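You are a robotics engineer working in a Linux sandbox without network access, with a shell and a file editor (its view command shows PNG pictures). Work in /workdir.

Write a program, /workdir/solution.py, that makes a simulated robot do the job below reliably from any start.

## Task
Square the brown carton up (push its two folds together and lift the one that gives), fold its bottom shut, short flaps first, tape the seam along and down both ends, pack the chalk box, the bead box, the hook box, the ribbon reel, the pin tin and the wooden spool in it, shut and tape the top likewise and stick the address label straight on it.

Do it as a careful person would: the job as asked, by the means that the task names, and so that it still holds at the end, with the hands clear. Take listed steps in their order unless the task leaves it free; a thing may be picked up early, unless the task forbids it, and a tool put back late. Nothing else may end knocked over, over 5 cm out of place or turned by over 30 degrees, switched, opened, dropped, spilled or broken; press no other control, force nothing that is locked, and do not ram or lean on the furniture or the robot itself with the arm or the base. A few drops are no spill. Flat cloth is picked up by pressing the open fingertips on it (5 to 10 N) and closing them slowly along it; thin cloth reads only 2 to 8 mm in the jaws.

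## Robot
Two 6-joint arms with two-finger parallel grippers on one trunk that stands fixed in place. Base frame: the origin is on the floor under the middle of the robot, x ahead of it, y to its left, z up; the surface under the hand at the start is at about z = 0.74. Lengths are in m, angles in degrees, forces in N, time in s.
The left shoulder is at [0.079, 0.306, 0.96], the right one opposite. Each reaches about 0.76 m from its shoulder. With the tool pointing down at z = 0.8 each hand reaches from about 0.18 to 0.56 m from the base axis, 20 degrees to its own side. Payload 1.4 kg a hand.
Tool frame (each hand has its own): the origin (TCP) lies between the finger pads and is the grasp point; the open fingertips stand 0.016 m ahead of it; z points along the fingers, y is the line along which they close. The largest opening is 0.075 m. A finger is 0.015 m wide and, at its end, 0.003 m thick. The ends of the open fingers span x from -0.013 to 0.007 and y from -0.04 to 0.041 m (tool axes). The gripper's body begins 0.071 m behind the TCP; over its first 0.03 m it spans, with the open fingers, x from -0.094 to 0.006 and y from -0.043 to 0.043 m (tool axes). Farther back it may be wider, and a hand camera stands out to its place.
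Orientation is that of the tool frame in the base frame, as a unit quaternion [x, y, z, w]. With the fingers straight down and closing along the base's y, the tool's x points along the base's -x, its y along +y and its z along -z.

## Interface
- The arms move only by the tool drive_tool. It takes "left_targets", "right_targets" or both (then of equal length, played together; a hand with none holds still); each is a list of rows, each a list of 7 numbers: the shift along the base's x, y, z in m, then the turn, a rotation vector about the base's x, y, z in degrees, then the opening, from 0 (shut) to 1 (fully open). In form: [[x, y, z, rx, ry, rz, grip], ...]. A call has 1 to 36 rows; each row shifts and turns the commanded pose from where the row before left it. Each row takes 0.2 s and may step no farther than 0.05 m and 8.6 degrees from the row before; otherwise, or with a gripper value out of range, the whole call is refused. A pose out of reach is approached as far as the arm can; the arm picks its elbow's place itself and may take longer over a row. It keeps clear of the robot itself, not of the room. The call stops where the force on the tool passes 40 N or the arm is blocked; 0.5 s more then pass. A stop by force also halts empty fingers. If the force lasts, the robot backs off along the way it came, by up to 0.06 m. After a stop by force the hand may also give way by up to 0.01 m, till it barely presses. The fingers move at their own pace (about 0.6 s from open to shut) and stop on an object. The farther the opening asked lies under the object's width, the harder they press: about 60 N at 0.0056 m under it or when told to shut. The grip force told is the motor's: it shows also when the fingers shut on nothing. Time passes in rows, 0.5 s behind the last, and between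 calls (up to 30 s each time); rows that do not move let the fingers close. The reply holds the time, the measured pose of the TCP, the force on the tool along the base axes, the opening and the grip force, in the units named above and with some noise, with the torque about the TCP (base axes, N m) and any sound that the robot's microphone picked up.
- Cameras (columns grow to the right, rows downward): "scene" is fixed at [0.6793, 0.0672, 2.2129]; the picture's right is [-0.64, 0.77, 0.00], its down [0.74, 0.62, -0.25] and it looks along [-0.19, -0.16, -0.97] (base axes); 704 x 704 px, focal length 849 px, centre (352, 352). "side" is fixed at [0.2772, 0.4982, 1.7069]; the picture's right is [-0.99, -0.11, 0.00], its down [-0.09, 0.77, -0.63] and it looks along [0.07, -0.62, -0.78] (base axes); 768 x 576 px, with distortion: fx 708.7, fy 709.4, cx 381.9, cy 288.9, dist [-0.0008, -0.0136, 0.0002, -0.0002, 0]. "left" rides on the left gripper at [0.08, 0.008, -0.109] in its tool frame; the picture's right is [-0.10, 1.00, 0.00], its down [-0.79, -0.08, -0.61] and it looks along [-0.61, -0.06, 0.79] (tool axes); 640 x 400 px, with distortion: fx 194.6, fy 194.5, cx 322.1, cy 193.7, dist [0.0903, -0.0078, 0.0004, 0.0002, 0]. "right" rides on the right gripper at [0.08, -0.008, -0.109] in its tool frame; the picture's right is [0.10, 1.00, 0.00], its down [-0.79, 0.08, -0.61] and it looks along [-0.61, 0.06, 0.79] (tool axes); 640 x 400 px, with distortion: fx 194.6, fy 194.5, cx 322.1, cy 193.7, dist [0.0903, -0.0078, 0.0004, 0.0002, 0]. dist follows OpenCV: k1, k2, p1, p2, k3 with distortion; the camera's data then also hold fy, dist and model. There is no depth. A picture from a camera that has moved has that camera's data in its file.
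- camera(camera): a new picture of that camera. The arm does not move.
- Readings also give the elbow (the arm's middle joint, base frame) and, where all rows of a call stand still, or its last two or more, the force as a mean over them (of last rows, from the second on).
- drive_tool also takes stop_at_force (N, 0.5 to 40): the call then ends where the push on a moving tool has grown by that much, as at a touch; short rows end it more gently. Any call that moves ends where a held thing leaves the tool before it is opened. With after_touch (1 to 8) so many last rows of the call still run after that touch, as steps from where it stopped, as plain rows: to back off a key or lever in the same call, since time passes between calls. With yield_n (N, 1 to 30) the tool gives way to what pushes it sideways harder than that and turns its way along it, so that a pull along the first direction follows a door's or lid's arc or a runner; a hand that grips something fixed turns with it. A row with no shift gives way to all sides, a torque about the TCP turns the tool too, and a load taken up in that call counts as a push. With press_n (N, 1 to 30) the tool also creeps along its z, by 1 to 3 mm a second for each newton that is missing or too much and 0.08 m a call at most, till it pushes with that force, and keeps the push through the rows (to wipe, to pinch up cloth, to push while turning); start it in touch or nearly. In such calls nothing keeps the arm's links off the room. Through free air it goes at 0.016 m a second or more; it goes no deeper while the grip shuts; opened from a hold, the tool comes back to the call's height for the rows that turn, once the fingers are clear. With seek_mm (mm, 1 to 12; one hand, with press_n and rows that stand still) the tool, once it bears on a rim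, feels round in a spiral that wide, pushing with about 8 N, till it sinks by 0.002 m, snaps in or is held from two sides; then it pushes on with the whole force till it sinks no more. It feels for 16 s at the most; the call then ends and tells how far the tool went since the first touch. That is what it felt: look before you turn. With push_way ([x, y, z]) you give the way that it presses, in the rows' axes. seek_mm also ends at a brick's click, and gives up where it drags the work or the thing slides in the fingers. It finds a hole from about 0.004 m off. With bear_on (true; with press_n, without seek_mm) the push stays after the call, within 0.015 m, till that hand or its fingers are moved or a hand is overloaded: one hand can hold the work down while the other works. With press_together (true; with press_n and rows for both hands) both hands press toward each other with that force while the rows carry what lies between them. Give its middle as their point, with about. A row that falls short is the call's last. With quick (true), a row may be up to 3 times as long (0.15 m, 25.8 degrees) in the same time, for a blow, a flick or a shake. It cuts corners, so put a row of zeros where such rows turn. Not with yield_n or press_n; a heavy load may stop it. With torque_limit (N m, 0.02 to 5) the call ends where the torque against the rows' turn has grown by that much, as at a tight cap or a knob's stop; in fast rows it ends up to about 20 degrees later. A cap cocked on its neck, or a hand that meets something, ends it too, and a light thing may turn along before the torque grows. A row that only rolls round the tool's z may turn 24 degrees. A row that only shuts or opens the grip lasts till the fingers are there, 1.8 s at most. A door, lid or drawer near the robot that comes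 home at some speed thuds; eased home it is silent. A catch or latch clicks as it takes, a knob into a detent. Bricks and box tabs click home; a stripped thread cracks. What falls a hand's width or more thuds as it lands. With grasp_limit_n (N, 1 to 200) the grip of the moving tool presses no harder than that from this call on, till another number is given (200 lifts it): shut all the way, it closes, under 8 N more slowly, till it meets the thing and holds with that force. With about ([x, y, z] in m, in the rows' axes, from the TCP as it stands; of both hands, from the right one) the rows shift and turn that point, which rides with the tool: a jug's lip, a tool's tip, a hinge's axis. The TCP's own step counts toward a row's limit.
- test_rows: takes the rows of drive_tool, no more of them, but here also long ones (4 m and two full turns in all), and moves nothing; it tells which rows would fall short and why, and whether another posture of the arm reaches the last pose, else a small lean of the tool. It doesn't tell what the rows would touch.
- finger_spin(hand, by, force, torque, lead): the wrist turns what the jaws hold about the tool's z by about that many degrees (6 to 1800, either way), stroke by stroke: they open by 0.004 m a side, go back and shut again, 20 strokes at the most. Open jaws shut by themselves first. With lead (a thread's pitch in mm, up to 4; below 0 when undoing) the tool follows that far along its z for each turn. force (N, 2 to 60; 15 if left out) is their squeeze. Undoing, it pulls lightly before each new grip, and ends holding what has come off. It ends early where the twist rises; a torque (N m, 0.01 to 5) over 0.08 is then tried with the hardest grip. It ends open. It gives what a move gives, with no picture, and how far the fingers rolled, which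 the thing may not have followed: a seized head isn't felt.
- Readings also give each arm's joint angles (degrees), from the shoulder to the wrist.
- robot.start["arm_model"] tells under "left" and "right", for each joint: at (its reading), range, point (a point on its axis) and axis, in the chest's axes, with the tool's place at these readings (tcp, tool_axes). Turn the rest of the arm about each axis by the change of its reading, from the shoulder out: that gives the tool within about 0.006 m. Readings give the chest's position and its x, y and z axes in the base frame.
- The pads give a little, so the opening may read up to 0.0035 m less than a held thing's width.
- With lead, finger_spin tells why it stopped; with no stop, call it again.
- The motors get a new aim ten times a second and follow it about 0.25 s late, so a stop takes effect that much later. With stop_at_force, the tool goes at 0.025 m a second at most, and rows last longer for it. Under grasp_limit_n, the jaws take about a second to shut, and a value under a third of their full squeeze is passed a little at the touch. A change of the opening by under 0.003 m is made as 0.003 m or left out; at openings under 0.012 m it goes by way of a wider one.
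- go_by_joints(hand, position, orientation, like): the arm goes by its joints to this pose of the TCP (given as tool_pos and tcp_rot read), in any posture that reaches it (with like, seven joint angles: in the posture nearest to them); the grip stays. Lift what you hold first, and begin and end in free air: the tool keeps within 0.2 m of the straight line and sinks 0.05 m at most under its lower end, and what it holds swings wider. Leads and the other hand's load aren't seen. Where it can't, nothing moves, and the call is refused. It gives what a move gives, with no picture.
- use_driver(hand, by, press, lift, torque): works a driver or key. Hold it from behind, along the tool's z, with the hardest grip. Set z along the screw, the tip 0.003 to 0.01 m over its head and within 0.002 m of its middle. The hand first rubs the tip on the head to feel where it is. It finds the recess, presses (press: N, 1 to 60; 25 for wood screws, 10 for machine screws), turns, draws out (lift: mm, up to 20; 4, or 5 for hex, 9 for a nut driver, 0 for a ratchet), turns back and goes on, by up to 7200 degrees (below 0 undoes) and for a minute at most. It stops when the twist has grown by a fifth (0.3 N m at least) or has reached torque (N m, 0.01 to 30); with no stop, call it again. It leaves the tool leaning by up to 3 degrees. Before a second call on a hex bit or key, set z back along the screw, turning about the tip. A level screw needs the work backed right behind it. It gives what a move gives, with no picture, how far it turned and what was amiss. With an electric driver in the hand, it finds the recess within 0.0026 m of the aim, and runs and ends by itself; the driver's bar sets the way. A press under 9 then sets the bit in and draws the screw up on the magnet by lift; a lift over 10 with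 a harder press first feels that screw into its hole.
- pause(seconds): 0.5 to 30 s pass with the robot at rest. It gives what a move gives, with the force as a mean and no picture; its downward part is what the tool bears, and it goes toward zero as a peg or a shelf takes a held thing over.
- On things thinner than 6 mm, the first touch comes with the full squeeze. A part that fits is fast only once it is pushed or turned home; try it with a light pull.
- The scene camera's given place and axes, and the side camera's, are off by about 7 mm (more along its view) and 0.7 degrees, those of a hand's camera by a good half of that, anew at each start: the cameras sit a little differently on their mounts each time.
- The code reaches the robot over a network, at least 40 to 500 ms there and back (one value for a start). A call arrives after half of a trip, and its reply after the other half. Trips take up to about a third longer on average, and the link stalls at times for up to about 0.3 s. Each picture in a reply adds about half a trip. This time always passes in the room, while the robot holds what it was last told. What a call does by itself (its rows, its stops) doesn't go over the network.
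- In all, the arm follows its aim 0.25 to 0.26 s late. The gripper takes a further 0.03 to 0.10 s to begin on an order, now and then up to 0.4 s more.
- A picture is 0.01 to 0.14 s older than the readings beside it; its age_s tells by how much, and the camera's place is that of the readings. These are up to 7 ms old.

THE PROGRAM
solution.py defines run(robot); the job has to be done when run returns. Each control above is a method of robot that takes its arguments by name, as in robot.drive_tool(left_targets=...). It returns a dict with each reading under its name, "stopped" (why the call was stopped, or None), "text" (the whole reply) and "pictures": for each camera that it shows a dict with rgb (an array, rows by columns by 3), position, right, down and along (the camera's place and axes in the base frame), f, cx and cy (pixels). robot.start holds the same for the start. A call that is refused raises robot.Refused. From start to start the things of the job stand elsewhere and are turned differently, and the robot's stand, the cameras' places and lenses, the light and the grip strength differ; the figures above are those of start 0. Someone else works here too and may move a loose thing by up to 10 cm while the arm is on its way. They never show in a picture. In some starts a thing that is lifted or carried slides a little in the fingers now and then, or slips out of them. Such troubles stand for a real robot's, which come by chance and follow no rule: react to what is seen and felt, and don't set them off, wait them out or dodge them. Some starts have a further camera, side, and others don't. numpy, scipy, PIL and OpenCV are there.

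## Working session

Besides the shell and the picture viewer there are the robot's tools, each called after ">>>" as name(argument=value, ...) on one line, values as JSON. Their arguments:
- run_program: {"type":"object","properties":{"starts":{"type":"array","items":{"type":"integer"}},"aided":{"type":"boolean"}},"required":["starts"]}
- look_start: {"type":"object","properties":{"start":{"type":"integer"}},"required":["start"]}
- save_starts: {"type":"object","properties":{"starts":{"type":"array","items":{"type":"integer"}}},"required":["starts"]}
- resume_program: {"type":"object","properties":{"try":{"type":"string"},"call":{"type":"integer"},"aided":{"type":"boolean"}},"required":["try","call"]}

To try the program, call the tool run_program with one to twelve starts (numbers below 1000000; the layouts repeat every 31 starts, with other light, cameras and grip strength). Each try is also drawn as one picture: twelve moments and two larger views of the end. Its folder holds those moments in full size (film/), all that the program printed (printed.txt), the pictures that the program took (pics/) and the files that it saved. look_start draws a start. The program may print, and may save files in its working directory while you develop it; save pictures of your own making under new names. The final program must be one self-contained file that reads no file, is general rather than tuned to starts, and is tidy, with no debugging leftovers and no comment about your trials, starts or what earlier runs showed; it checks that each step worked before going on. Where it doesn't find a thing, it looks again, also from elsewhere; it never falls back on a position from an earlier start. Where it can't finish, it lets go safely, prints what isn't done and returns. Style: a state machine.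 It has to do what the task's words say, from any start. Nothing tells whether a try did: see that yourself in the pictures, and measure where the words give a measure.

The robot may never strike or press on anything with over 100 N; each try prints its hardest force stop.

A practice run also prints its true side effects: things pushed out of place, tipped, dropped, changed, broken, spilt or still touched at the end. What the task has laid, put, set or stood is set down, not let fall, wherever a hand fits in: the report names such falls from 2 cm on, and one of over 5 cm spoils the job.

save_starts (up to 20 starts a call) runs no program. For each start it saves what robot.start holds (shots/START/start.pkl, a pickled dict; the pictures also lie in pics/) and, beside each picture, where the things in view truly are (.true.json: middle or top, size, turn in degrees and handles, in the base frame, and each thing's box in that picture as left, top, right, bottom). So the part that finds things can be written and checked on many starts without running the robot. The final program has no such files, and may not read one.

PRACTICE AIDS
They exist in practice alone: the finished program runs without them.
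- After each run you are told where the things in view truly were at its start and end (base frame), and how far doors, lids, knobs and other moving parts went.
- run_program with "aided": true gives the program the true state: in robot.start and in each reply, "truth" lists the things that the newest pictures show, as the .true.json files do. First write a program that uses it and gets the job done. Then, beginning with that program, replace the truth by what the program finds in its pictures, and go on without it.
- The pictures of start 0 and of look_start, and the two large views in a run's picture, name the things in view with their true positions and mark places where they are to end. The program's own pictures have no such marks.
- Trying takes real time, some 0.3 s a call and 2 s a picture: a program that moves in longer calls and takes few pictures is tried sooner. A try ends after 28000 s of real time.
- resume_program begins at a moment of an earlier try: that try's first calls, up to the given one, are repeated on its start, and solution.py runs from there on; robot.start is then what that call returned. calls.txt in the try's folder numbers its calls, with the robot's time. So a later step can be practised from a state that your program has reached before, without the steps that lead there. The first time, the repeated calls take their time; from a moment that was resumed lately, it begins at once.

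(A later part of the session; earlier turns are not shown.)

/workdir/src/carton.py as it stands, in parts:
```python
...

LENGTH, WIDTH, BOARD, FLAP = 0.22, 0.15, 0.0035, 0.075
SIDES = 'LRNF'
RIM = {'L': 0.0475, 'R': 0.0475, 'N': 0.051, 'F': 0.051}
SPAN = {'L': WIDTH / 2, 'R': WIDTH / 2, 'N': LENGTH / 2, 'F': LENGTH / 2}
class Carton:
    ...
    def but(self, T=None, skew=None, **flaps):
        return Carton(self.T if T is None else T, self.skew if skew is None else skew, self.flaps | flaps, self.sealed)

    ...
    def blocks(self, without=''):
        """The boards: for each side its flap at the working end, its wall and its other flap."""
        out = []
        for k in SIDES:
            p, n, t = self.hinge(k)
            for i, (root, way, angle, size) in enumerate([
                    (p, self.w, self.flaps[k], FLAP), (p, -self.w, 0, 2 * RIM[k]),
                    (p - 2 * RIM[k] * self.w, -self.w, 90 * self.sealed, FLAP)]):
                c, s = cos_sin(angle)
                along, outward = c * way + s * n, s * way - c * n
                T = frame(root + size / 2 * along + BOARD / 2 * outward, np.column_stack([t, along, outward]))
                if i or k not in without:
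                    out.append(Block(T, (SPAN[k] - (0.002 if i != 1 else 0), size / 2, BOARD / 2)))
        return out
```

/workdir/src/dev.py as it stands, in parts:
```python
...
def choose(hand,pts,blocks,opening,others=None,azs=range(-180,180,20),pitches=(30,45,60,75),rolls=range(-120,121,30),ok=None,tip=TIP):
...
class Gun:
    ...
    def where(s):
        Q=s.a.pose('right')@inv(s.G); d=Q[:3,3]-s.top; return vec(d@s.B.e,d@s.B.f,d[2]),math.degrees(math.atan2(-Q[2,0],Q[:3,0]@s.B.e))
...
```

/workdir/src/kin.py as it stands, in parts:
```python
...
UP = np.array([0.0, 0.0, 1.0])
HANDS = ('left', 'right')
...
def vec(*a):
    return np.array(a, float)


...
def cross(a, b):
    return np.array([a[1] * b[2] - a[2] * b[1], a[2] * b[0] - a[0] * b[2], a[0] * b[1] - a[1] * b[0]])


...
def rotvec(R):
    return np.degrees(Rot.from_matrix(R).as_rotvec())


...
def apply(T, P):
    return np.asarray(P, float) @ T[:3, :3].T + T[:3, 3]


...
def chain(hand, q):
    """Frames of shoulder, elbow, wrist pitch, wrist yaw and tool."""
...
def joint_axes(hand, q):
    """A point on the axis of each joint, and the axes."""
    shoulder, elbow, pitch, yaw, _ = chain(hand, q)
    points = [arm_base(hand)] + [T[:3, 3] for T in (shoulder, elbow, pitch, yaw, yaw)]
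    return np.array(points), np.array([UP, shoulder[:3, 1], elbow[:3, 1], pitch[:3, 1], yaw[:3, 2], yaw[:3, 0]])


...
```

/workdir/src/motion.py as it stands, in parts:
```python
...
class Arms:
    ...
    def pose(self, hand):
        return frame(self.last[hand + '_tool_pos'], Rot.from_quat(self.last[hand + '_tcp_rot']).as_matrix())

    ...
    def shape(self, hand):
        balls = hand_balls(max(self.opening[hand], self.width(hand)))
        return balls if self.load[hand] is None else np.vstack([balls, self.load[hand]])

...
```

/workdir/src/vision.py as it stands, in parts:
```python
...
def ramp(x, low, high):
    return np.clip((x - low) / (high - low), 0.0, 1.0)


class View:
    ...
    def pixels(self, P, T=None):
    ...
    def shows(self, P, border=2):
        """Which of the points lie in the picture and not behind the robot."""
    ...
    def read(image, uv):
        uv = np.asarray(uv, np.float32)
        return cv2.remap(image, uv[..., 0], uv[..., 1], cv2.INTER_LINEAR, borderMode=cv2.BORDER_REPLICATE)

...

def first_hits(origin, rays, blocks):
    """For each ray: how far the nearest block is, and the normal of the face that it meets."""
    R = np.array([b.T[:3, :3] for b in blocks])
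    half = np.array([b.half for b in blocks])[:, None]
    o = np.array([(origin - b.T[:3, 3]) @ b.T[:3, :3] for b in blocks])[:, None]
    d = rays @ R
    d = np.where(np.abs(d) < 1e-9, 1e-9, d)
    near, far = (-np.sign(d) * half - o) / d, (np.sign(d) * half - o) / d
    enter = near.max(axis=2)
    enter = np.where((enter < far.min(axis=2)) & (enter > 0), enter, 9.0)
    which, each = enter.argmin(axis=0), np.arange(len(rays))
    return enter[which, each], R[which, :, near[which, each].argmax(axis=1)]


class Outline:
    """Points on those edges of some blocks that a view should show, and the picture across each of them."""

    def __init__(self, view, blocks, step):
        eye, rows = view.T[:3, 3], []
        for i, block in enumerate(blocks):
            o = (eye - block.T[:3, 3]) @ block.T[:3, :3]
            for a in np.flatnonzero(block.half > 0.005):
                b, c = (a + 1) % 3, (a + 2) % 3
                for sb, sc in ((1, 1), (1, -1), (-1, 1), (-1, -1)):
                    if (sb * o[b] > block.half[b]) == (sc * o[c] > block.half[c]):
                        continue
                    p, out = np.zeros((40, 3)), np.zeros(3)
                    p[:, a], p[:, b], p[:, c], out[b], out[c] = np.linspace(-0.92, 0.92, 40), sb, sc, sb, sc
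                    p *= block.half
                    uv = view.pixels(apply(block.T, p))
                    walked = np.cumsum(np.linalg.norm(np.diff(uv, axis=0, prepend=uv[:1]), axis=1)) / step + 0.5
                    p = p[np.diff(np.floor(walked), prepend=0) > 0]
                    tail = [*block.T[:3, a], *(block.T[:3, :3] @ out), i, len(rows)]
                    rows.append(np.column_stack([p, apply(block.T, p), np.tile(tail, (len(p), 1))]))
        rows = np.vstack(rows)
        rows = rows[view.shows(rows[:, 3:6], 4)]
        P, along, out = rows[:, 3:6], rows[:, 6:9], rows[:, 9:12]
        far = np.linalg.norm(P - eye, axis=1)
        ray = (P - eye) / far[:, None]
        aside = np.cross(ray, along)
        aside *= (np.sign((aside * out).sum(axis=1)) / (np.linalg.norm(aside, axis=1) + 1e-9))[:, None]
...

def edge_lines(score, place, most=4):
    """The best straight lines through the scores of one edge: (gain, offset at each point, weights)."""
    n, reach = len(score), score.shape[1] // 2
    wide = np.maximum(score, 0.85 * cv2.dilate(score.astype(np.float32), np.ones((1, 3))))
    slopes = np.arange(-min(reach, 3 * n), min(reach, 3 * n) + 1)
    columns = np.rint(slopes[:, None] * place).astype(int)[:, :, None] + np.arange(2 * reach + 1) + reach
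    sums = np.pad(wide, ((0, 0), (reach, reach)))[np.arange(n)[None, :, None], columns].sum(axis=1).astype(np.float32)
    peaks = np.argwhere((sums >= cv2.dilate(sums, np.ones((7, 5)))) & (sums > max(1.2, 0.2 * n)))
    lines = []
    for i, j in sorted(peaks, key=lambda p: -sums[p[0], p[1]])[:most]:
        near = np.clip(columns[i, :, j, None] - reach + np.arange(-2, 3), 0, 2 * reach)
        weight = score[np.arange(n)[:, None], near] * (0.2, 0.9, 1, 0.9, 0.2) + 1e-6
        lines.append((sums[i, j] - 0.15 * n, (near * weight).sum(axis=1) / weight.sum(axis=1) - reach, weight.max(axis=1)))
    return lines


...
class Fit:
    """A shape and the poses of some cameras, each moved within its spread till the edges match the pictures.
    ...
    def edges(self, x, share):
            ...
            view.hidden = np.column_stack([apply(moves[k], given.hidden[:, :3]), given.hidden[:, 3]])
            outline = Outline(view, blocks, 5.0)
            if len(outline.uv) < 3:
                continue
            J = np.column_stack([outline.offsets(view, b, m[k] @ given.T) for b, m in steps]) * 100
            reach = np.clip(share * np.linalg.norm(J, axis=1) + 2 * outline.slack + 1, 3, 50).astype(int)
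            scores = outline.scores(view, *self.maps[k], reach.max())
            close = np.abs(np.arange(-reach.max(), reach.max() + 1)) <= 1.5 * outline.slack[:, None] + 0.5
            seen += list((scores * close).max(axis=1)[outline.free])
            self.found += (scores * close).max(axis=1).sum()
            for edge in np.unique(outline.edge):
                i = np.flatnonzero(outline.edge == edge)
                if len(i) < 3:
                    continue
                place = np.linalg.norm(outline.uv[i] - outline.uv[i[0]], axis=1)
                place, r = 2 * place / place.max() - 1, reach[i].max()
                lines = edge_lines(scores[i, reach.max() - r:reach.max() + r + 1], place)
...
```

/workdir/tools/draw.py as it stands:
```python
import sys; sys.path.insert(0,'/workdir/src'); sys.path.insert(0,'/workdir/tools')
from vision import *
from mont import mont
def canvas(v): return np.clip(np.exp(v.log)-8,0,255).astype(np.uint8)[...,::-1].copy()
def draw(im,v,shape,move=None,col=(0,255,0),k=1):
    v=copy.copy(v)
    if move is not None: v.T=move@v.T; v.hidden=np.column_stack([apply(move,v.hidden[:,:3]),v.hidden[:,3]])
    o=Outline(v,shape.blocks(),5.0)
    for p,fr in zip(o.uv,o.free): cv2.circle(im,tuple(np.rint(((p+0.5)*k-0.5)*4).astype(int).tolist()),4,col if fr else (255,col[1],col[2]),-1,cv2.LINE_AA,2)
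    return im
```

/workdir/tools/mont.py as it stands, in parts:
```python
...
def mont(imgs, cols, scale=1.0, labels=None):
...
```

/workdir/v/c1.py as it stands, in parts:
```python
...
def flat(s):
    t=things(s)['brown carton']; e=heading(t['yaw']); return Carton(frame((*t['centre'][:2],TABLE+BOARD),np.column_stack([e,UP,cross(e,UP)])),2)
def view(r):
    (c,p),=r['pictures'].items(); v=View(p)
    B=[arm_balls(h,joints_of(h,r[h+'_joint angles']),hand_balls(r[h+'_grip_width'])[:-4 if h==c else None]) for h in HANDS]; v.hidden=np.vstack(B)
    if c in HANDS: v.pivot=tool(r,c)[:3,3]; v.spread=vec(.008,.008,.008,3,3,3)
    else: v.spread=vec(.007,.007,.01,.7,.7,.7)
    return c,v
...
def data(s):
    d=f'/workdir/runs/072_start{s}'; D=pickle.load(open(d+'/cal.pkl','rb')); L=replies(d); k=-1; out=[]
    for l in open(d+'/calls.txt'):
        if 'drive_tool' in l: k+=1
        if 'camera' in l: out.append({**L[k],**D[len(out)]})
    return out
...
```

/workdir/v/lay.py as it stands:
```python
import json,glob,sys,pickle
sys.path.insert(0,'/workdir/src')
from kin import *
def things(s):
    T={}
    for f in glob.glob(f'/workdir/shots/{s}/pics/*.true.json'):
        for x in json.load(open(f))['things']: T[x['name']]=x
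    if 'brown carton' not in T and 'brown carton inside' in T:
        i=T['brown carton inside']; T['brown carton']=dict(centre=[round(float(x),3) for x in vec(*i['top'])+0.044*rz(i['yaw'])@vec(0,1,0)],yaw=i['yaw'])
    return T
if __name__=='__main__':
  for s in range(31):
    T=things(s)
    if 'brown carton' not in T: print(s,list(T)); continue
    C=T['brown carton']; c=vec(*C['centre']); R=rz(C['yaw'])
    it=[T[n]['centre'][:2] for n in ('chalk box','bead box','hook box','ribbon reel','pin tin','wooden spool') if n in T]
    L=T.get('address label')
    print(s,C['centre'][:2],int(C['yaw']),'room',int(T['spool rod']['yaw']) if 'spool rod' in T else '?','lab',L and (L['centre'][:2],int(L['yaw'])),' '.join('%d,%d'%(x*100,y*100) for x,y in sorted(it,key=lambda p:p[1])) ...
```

View /workdir/v/a16.png

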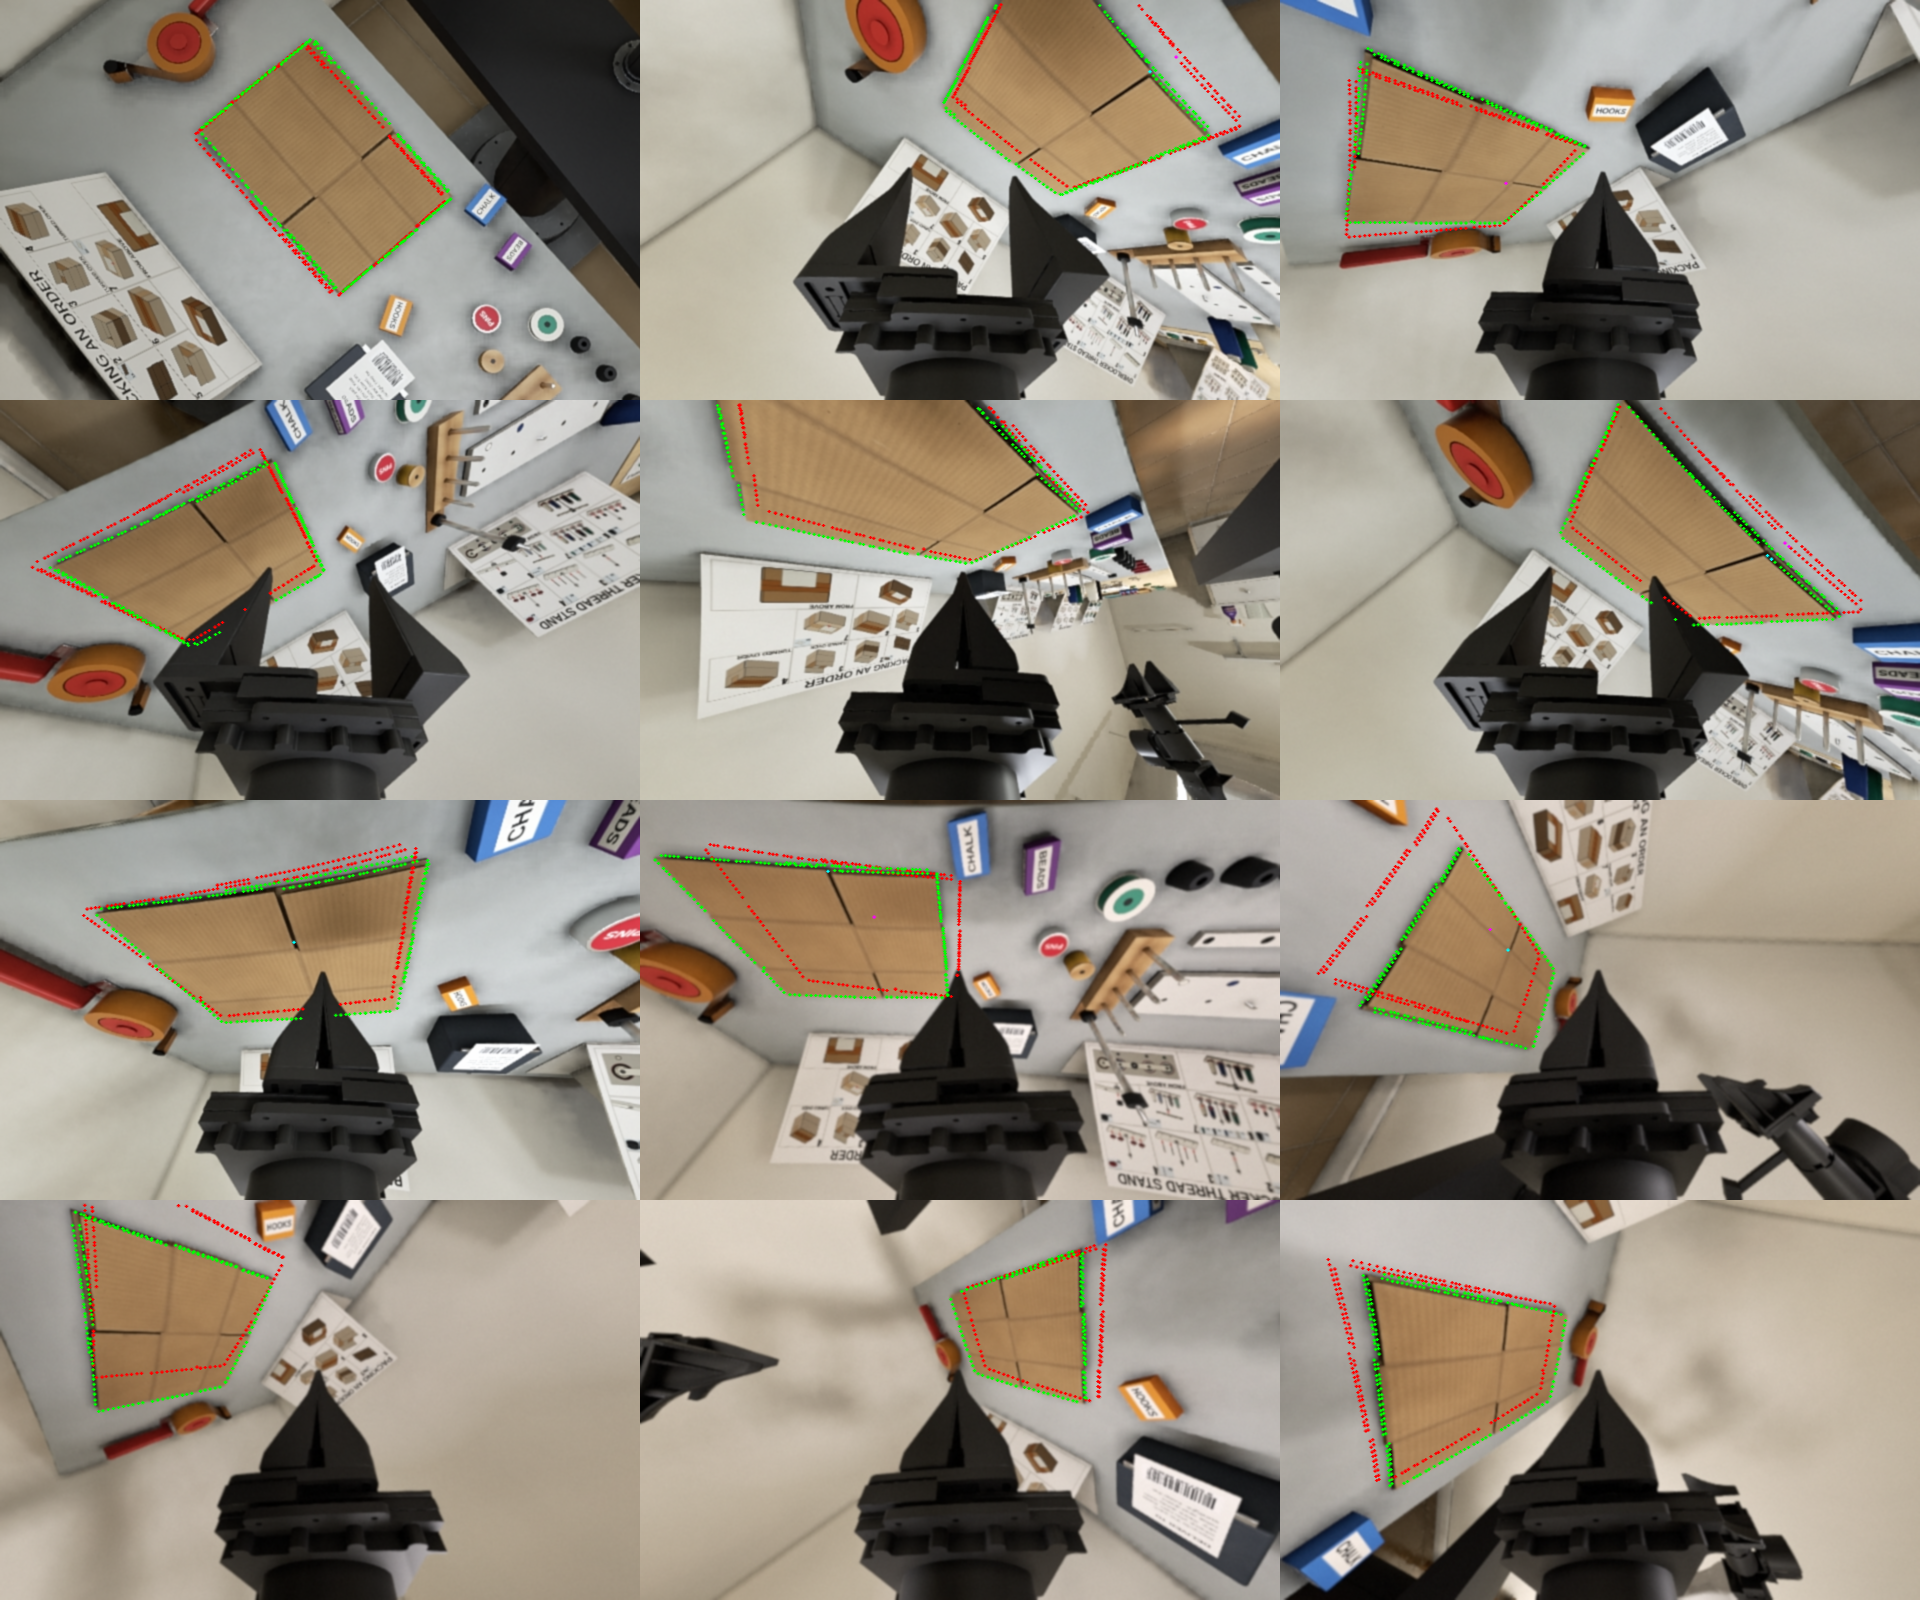

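```bash
cd /workdir && cat > v/c2.py <<'E'
import sys,pickle; sys.path.insert(0,'/workdir/src')
from kin import *
np.set_printoptions(precision=2,suppress=True,linewidth=200)
D=pickle.load(open('/workdir/v/c1.pkl','rb'))
def cols(d,parts):
    h,q,T=d['h'],d['q'],d['T']; P,W=joint_axes(h,q); p=T[:3,3]
    J=np.vstack([(np.cross(W,p-P)*1000*math.pi/180).T,W.T])
    sh,el,pi,ya,to=chain(h,q)
    masses=[(1.4,apply(sh,(0,0,0.13)),2),(1.0,apply(el,(0.12,0,0.05)),3),(0.45,apply(pi,(0.05,0,0.03)),4),(0.4,apply(ya,(0.02,0,0)),5),(0.45,apply(to,(-0.035,0,-0.1)),6)]
    tau=np.zeros(6)
    for m,c,n in masses: tau[:n]+=(np.cross(c-P[:n],-9.8*m*UP)*W[:n]).sum(1)
    R=T[:3,:3]; Z=np.zeros((3,3))
    A=dict(off=(J,1.5),mount=(np.block([[R*4,Z],[Z,R*1.0]]),1),sag=(J[:,1:]*tau[1:],0.5),gain=(J*(q-vec(0,0,100,30,0,0))/100,2),
      sin=(np.hstack([J*np.sin(np.radians(q)),J*np.cos(np.radians(q))]),1),base=(np.block([[np.eye(3)*3,(np.cross(np.eye(3),p-P[0])*1000*math.pi/180).T*.4],[Z,np.eye(3)*.4]]),1))
    return [A[k][0]*A[k][1] for k in parts],[A[k][1] for k in parts]
def y(d): p=d['T'][:3,3]; return np.r_[(apply(d['M'],p)-p)*1000,rotvec(d['M'][:3,:3])]
w=1/vec(1.5,1.5,1.5,.3,.3,.3)
if __name__=='__main__':
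 for parts in (['off','mount'],['off','mount','sag'],['off','mount','gain'],['off','mount','sag','gain'],['off','mount','sag','base'],['off','mount','sag','sin']):
  print(parts); E=[]
  for s in D:
    for h in HANDS:
        ds=[d for d in D[s] if d['h']==h and d['found']>90 and d['sup']>0.7]
        A=[np.hstack(cols(d,parts)[0])*w[:,None] for d in ds]; Y=[y(d)*w for d in ds]
        def sol(ix): a=np.vstack([A[i] for i in ix]); return np.linalg.solve(a.T@a+np.eye(a.shape[1]),a.T@np.concatenate([Y[i] for i in ix]))
        x=sol(range(len(ds)))
        for i in range(len(ds)):
            E.append((Y[i]-A[i]@sol([j for j in range(len(ds)) if np.abs(ds[j]['q']-ds[i]['q']).max()>4]))/w)
        if parts==['off','mount','sag']:
            c,k=cols(ds[0],parts); print('  ',s,h,len(ds),*[p*kk for p,kk in zip(np.split(x,np.cumsum([a.shape[1] for a in c])[:-1]),k)])
  print('  LOO rms',np.sqrt(np.mean(np.square(E),0)))
E
python3 v/c2.py
```

```text
['off', 'mount']
  LOO rms [3.84 3.04 3.53 0.48 0.59 0.53]
['off', 'mount', 'sag']
   16 left 17 [ 0.53  0.89 -0.44  2.55  1.88  2.18] [-1.48  0.22  2.03 -0.24  0.19  0.9 ] [-0.06  0.06  0.55  0.11 -0.07]
   16 right 17 [-1.16  2.18 -2.07  3.45  1.8  -1.25] [-0.83  0.03  1.47  0.11  0.21 -0.54] [-0.08  0.04  0.2   0.31  0.05]
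   3 left 17 [ 0.53 -0.58 -0.97 -0.39 -1.28  0.02] [-0.84  0.18 -0.14 -0.08  0.1  -0.02] [ 0.09  0.26  0.21  0.42 -0.03]
   3 right 14 [-0.14 -0.   -1.03 -1.1   0.85 -2.04] [ 1.14 -0.12 -1.87  0.33 -0.17 -0.87] [-0.    0.35 -0.11  0.12  0.18]
   21 left 13 [-0.56 -1.63  0.92 -1.11  0.25  0.66] [-1.36 -1.16  0.46  0.44 -0.01  0.44] [ 0.14 -0.07 -0.01  0.19  0.04]
   21 right 17 [ 0.36 -0.22 -0.01 -0.96 -1.8   0.44] [-0.64  1.03 -0.85  0.35 -0.51  0.02] [ 0.04  0.25 -0.15 -0.62  0.17]
   8 left 16 [0.71 0.6  0.94 2.69 0.3  0.86] [ 0.02 -1.11  2.16  0.24  0.58  0.6 ] [ 0.02 -0.33  1.2   1.27 -0.1 ]
   8 right 17 [ 0.51  3.02 -1.47  3.97 -1.43 -1.69] [-1.47  0.99  1.22 -0.37 -0.04 -0.89] [-0.13 -0.1   0.1  -0.33  0.17]
  LOO rms [3.68 2.94 2.99 0.56 0.59 0.54]
['off', 'mount', 'gain']
  LOO rms [3.68 2.88 3.01 0.58 0.61 0.57]
['off', 'mount', 'sag', 'gain']
  LOO rms [3.64 2.84 3.15 0.57 0.62 0.57]
['off', 'mount', 'sag', 'base']
  LOO rms [3.49 2.6  3.2  0.46 0.54 0.46]
['off', 'mount', 'sag', 'sin']
  LOO rms [3.72 2.85 3.23 0.61 0.63 0.6 ]
```

```bash
cd /workdir && cat > v/c3.py <<'E'
from c1 import *
D=data(16); C=flat(16); ims=[]
for i,box in ((15,(330,60,570,230)),(3,(380,40,620,210)),(24,(60,30,300,200)),(6,(60,30,300,200))):
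    c,v=view(D[i]); F=Fit(C,np.full(11,1e-6),[v]); k=4
    im=draw(cv2.resize(D[i]['pictures'][c]['rgb'][...,::-1],None,fx=k,fy=k,interpolation=cv2.INTER_CUBIC),v,C,F.moves[0],k=k); ims.append(im[box[1]*k:box[3]*k,box[0]*k:box[2]*k])
cv2.imwrite('/workdir/v/a.png',mont(ims,2,1))
E
cd v && python3 c3.py
```

```text
(no output)
```

View /workdir/v/a.png

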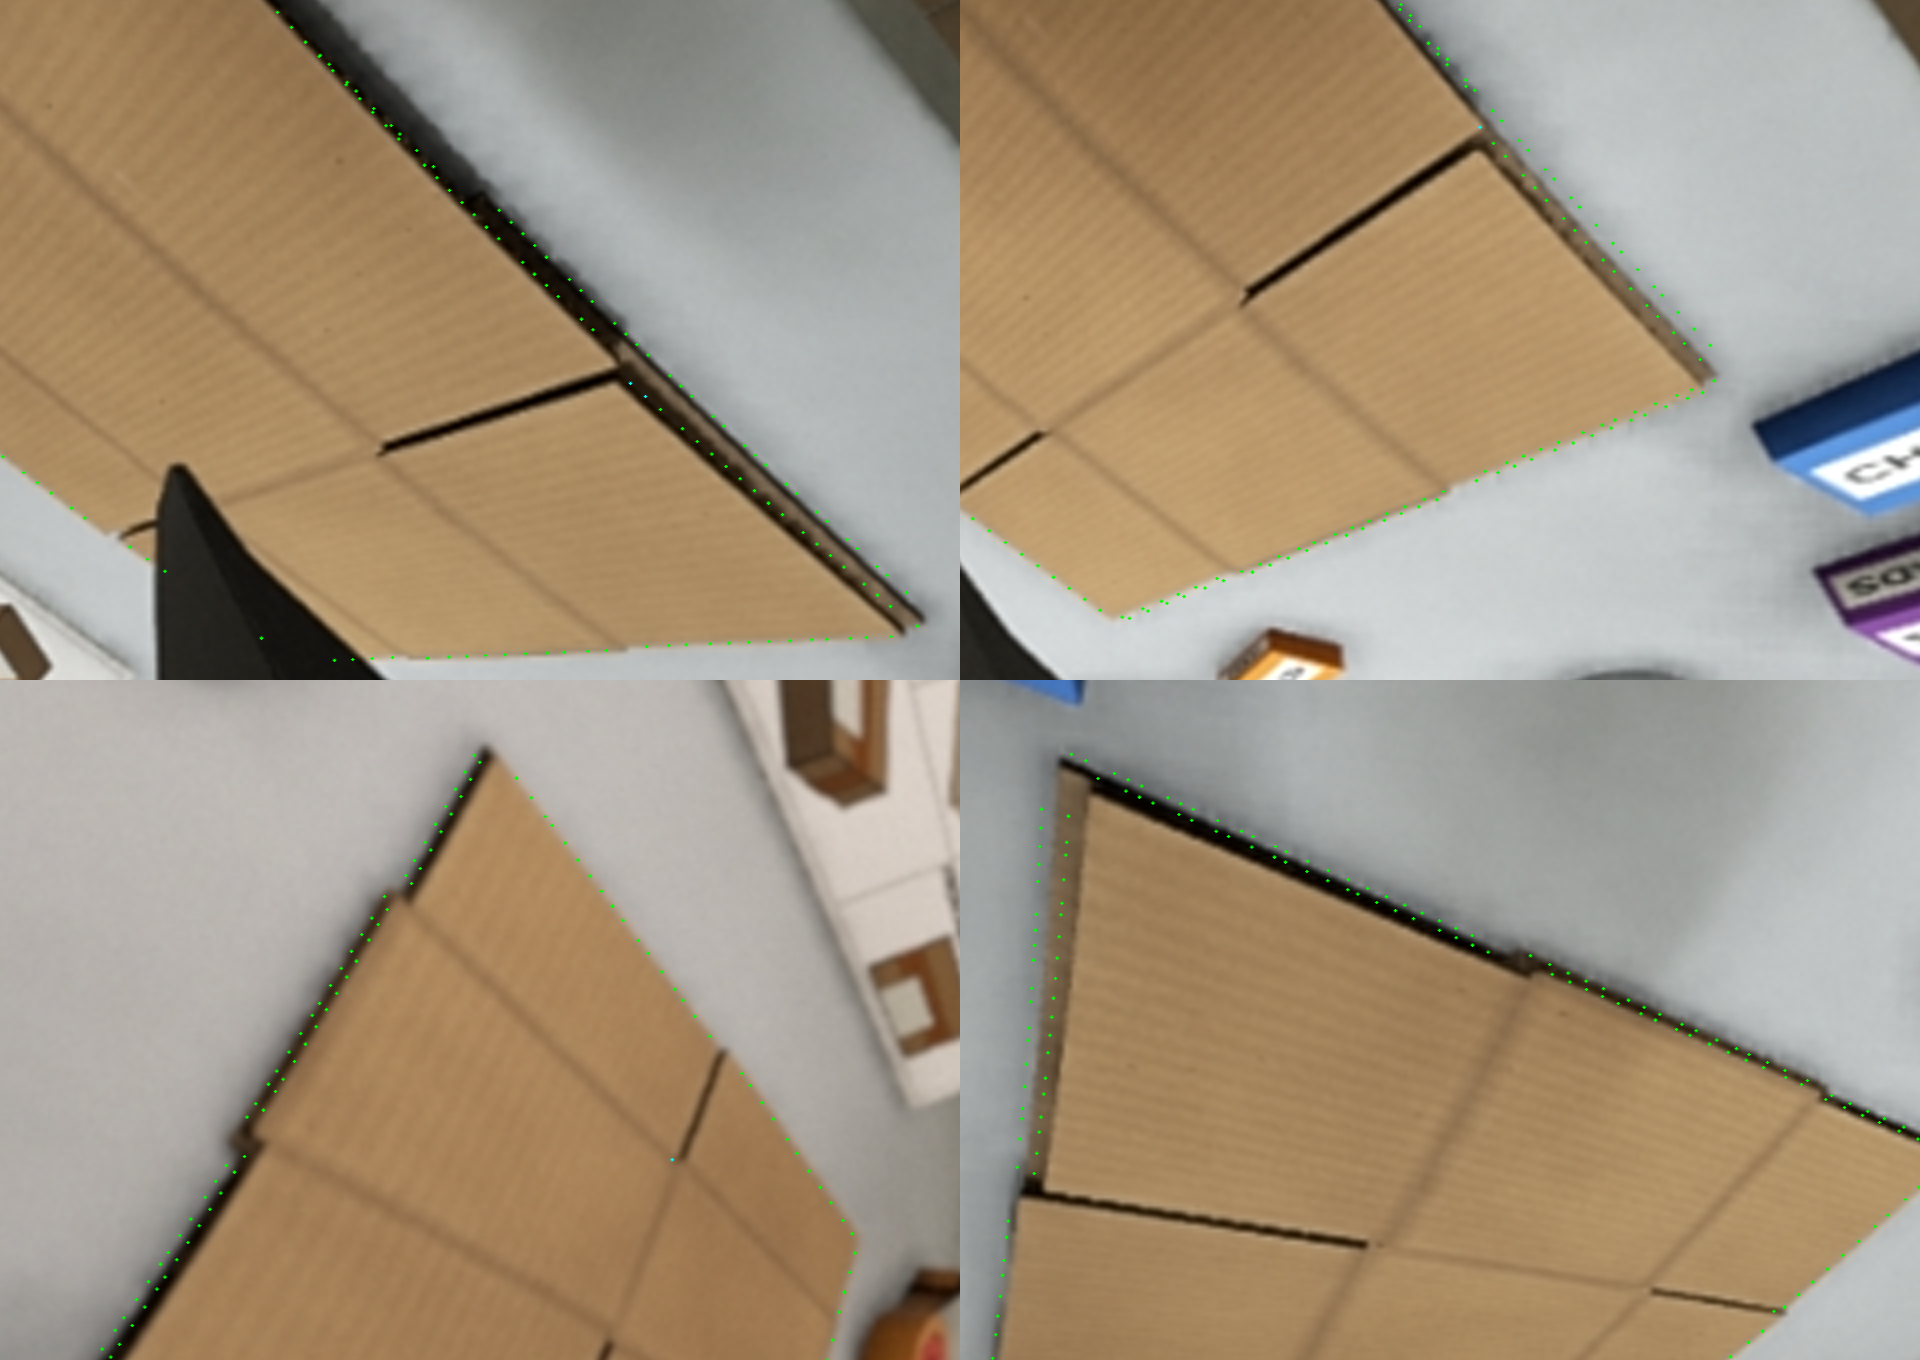

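```bash
cd /workdir && python3 - <<'E'
s=open('src/vision.py').read()
a=s.index('def first_hits'); b=s.index('def edge_lines')
s=s[:a]+'''def first_hits(origin, rays, blocks):
    """For each ray: how far the nearest block is, the normal of the face met and whether that is a board's rim."""
    R = np.array([b.T[:3, :3] for b in blocks])
    half = np.array([b.half for b in blocks])
    o = np.array([(origin - b.T[:3, 3]) @ b.T[:3, :3] for b in blocks])[:, None]
    d = rays @ R
    d = np.where(np.abs(d) < 1e-9, 1e-9, d)
    near, far = (-np.sign(d) * half[:, None] - o) / d, (np.sign(d) * half[:, None] - o) / d
    enter = near.max(axis=2)
    enter = np.where((enter < far.min(axis=2)) & (enter > 0), enter, 9.0)
    which, each = enter.argmin(axis=0), np.arange(len(rays))
    axis = near[which, each].argmax(axis=1)
    return enter[which, each], R[which, :, axis], (half[which, axis] > 0.005) & (half[which].min(axis=1) < 0.005)


FREE, STEP, RIM_EDGE, CREASE = range(4)


class Outline:
    """Points on those edges of some blocks that a view should show, and the picture across each of them."""

    def __init__(self, view, blocks, step):
        eye, rows = view.T[:3, 3], []
        for i, block in enumerate(blocks):
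            o = (eye - block.T[:3, 3]) @ block.T[:3, :3]
            for a in np.flatnonzero(block.half > 0.005):
                b, c = sorted({0, 1, 2} - {a}, key=lambda k: -block.half[k])
                for sb, sc in ((1, 1), (1, -1), (-1, 1), (-1, -1)):
                    faces = int(sb * o[b] > block.half[b]) + int(sc * o[c] > block.half[c])
                    if not faces:
                        continue
                    p, out = np.zeros((40, 3)), np.zeros(3)
                    p[:, a], p[:, b], p[:, c] = np.linspace(-0.92, 0.92, 40), sb, sc
                    out[b], out[c] = sb, sc if faces == 1 else -sc
                    p *= block.half
                    uv = view.pixels(apply(block.T, p))
                    walked = np.cumsum(np.linalg.norm(np.diff(uv, axis=0, prepend=uv[:1]), axis=1)) / step + 0.5
                    p = p[np.diff(np.floor(walked), prepend=0) > 0]
                    tail = [*block.T[:3, a], *(block.T[:3, :3] @ out), i, len(rows), faces]
                    rows.append(np.column_stack([p, apply(block.T, p), np.tile(tail, (len(p), 1))]))
        rows = np.vstack(rows)
        rows = rows[view.shows(rows[:, 3:6], 4)]
        P, along, out = rows[:, 3:6], rows[:, 6:9], rows[:, 9:12]
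        far = np.linalg.norm(P - eye, axis=1)
        ray = (P - eye) / far[:, None]
        aside = np.cross(ray, along)
        aside *= (np.sign((aside * out).sum(axis=1)) / (np.linalg.norm(aside, axis=1) + 1e-9))[:, None]
        pixel, wide = 1 / view.focal[0], np.maximum(0.008 / far, 2.5 / view.focal[0])[:, None]
        inner, _, on_rim = first_hits(eye, ray - 0.1 * pixel * aside, blocks)
        outer, _, to_rim = first_hits(eye, ray + 1.8 * pixel * aside, blocks)
        face = first_hits(eye, ray - wide * aside, blocks)[1]
        farther, next_face, _ = first_hits(eye, ray + wide * aside, blocks)
        drop = np.abs(((eye + farther[:, None] * (ray + wide * aside) - P) * face).sum(axis=1))
        in_line = np.abs((face * next_face).sum(axis=1)) > 0.9
        joined = first_hits(eye, ray + 0.1 * pixel * aside, blocks)
        joined = (np.abs(joined[0] - far) < 0.002) & ~joined[2] & ~on_rim
        kind = np.select([(rows[:, 14] == 1) & (outer > 8), in_line & joined & (farther < 8),
                          (rows[:, 14] == 2) & to_rim & (outer < 8), (farther < 8) & (~in_line | (drop > 0.02))],
                         [FREE, CREASE, RIM_EDGE, STEP], -1)
        grounded = P[:, 2] < TABLE + 0.002
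        keep = (inner > far - 0.002) & (outer > far - 0.012) & (kind >= 0) & ~(on_rim & (P[:, 2] < TABLE + 0.008))
        self.local, self.block, self.kind = rows[keep, :3], rows[keep, 12].astype(int), kind[keep]
        self.edge = rows[keep, 13].astype(int)
        self.uv = view.pixels(P[keep])
        tangent = view.pixels(P[keep] + 0.001 * along[keep]) - self.uv
        normal = tangent[:, ::-1] * (1, -1) / (np.linalg.norm(tangent, axis=1, keepdims=True) + 1e-9)
        self.normal = normal * np.sign(((view.pixels(P[keep] + 0.001 * aside[keep]) - self.uv) * normal).sum(axis=1))[:, None]
        self.slack = 0.5 + np.where((kind == STEP) | grounded, 0.002, 0.0006)[keep] * view.focal[0] / far[keep]

    def offsets(self, view, blocks, T):
        """How far each point moves outward in the picture with other blocks or another camera pose."""
        frames = np.array([b.T for b in blocks])[self.block]
        P = np.einsum('nij,nj->ni', frames[:, :3, :3], self.local) + frames[:, :3, 3]
        return ((view.pixels(P, T) - self.uv) * self.normal).sum(axis=1)

    def scores(self, view, own, black, reach):
        """For each point and each offset up to the reach: how much the picture there looks like its edge."""
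        uv = self.uv[:, None] + np.arange(-reach - 4, reach + 5)[None, :, None] * self.normal[:, None]
        beside = 1.5 * (self.normal[:, ::-1] * (1, -1))[:, None]
        log = sum(view.read(view.log, uv + s * beside) for s in (-1, 0, 1)) / 3 - view.level
        colour, light, like, dark = np.exp(log / 2), log.mean(axis=2), view.read(own, uv), view.read(black, uv)

        def at(profile, k):
            return profile[:, 4 + k:profile.shape[1] - 4 + k]

        change = [np.linalg.norm(at(colour, k + 1) - at(colour, k - 1), axis=2) for k in (-1, 0, 1)]
        sharp = (change[1] / (np.max(change, axis=0) + 1e-6)) ** 4 * ramp(change[1], 0.015, 0.09)
        dip = [at(light, k - 3) + at(light, k + 3) - 2 * at(light, k) for k in (-1, 0, 1)]
        lowest = ramp(dip[1] / (np.abs(dip).max(axis=0) + 1e-6), 0, 1) ** 4
        valley = lowest * ramp(np.minimum(at(light, -3), at(light, 3)) - at(light, 0), 0.015, 0.07)
        outside, robot = np.minimum(at(like, 3), at(like, 4)), np.minimum(at(dark, 2), at(dark, 4))
        fits = np.choose(self.kind[:, None], [
            sharp * (1 - 0.85 * outside) * (1 - 0.8 * robot), 0.5 * sharp * (1 - 0.5 * robot),
            0.7 * sharp * ramp(at(light, -2) - at(light, 1), 0.05, 0.3), 0.7 * valley * at(like, 3)])
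        return fits * np.maximum(at(like, -2), at(like, -4))


'''+s[b:]
s=s.replace("[outline.free]","[outline.kind == FREE]")
open('src/vision.py','w').write(s)
s=open('tools/draw.py').read().replace("zip(o.uv,o.free)","zip(o.uv,o.kind)").replace("col if fr else (255,col[1],col[2])","col if fr==0 or col[2] else [0,(255,255,0),(0,255,255),(255,80,0)][fr]")
open('tools/draw.py','w').write(s)
E
sed -i 's/(0.002 if i != 1 else 0)/(SLOT if i != 1 else 0)/; s/^LENGTH, WIDTH, BOARD, FLAP = 0.22, 0.15, 0.0035, 0.075/LENGTH, WIDTH, BOARD, FLAP, SLOT = 0.22, 0.15, 0.0035, 0.075, 0.003/' src/carton.py
cd v && python3 c1.py >/dev/null && python3 c2.py | grep -v '^   [0-9]' && python3 c3.py; cat > c4.py <<'E'
from c1 import *
import carton as K
names=['LENGTH','WIDTH','FLAP','SLOT','RS','RL']
class Dim:
    def __init__(s,C,d=np.zeros(6)): s.C=C; s.d=d
    def nudged(s,d): return Dim(s.C,d)
    def blocks(s):
        old=[getattr(K,n) for n in names[:4]]; R=dict(K.RIM); S=dict(K.SPAN)
        for n,o,x in zip(names,old,s.d): setattr(K,n,o+x)
        for k in 'LRNF': K.RIM[k]+=s.d[4+(k in 'NF')]; K.SPAN[k]=(K.LENGTH if k in 'NF' else K.WIDTH)/2
        b=s.C.but().blocks()
        for n,o in zip(names,old): setattr(K,n,o)
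        K.RIM.update(R); K.SPAN.update(S); return b
for s in (16,3,21,8):
    D=data(s); F=Fit(Dim(flat(s)),[1e-6]+[0.002]*5,[view(r)[1] for r in D[3::3]]); print(np.round(F.shape.d*1000,1),np.round(F.spread*1000,1))
E
python3 c4.py
```

```text
['off', 'mount']
  LOO rms [2.85 3.11 3.95 0.39 0.47 0.43]
['off', 'mount', 'sag']
  LOO rms [2.6  3.09 3.57 0.47 0.5  0.43]
['off', 'mount', 'gain']
  LOO rms [2.43 2.81 3.47 0.49 0.55 0.48]
['off', 'mount', 'sag', 'gain']
  LOO rms [2.39 2.83 3.55 0.5  0.56 0.48]
['off', 'mount', 'sag', 'base']
  LOO rms [1.97 2.1  2.84 0.31 0.36 0.27]
['off', 'mount', 'sag', 'sin']
  LOO rms [2.46 2.87 3.83 0.55 0.62 0.48]
[ 0.  -0.2  0.1 -0.  -0.4  0.7] [0.  1.2 1.6 2.  0.9 0.8]
[-0.  -1.  -0.5  0.  -0.6 -0.3] [0.  1.2 1.6 2.  0.9 0.8]
[ 0.   0.2 -0.8 -0.  -0.6 -0.9] [0.  1.2 1.6 2.  0.9 0.8]
[ 0.  -0.5  0.4  0.   0.3  0.6] [0.  1.2 1.6 2.  0.8 0.8]
```

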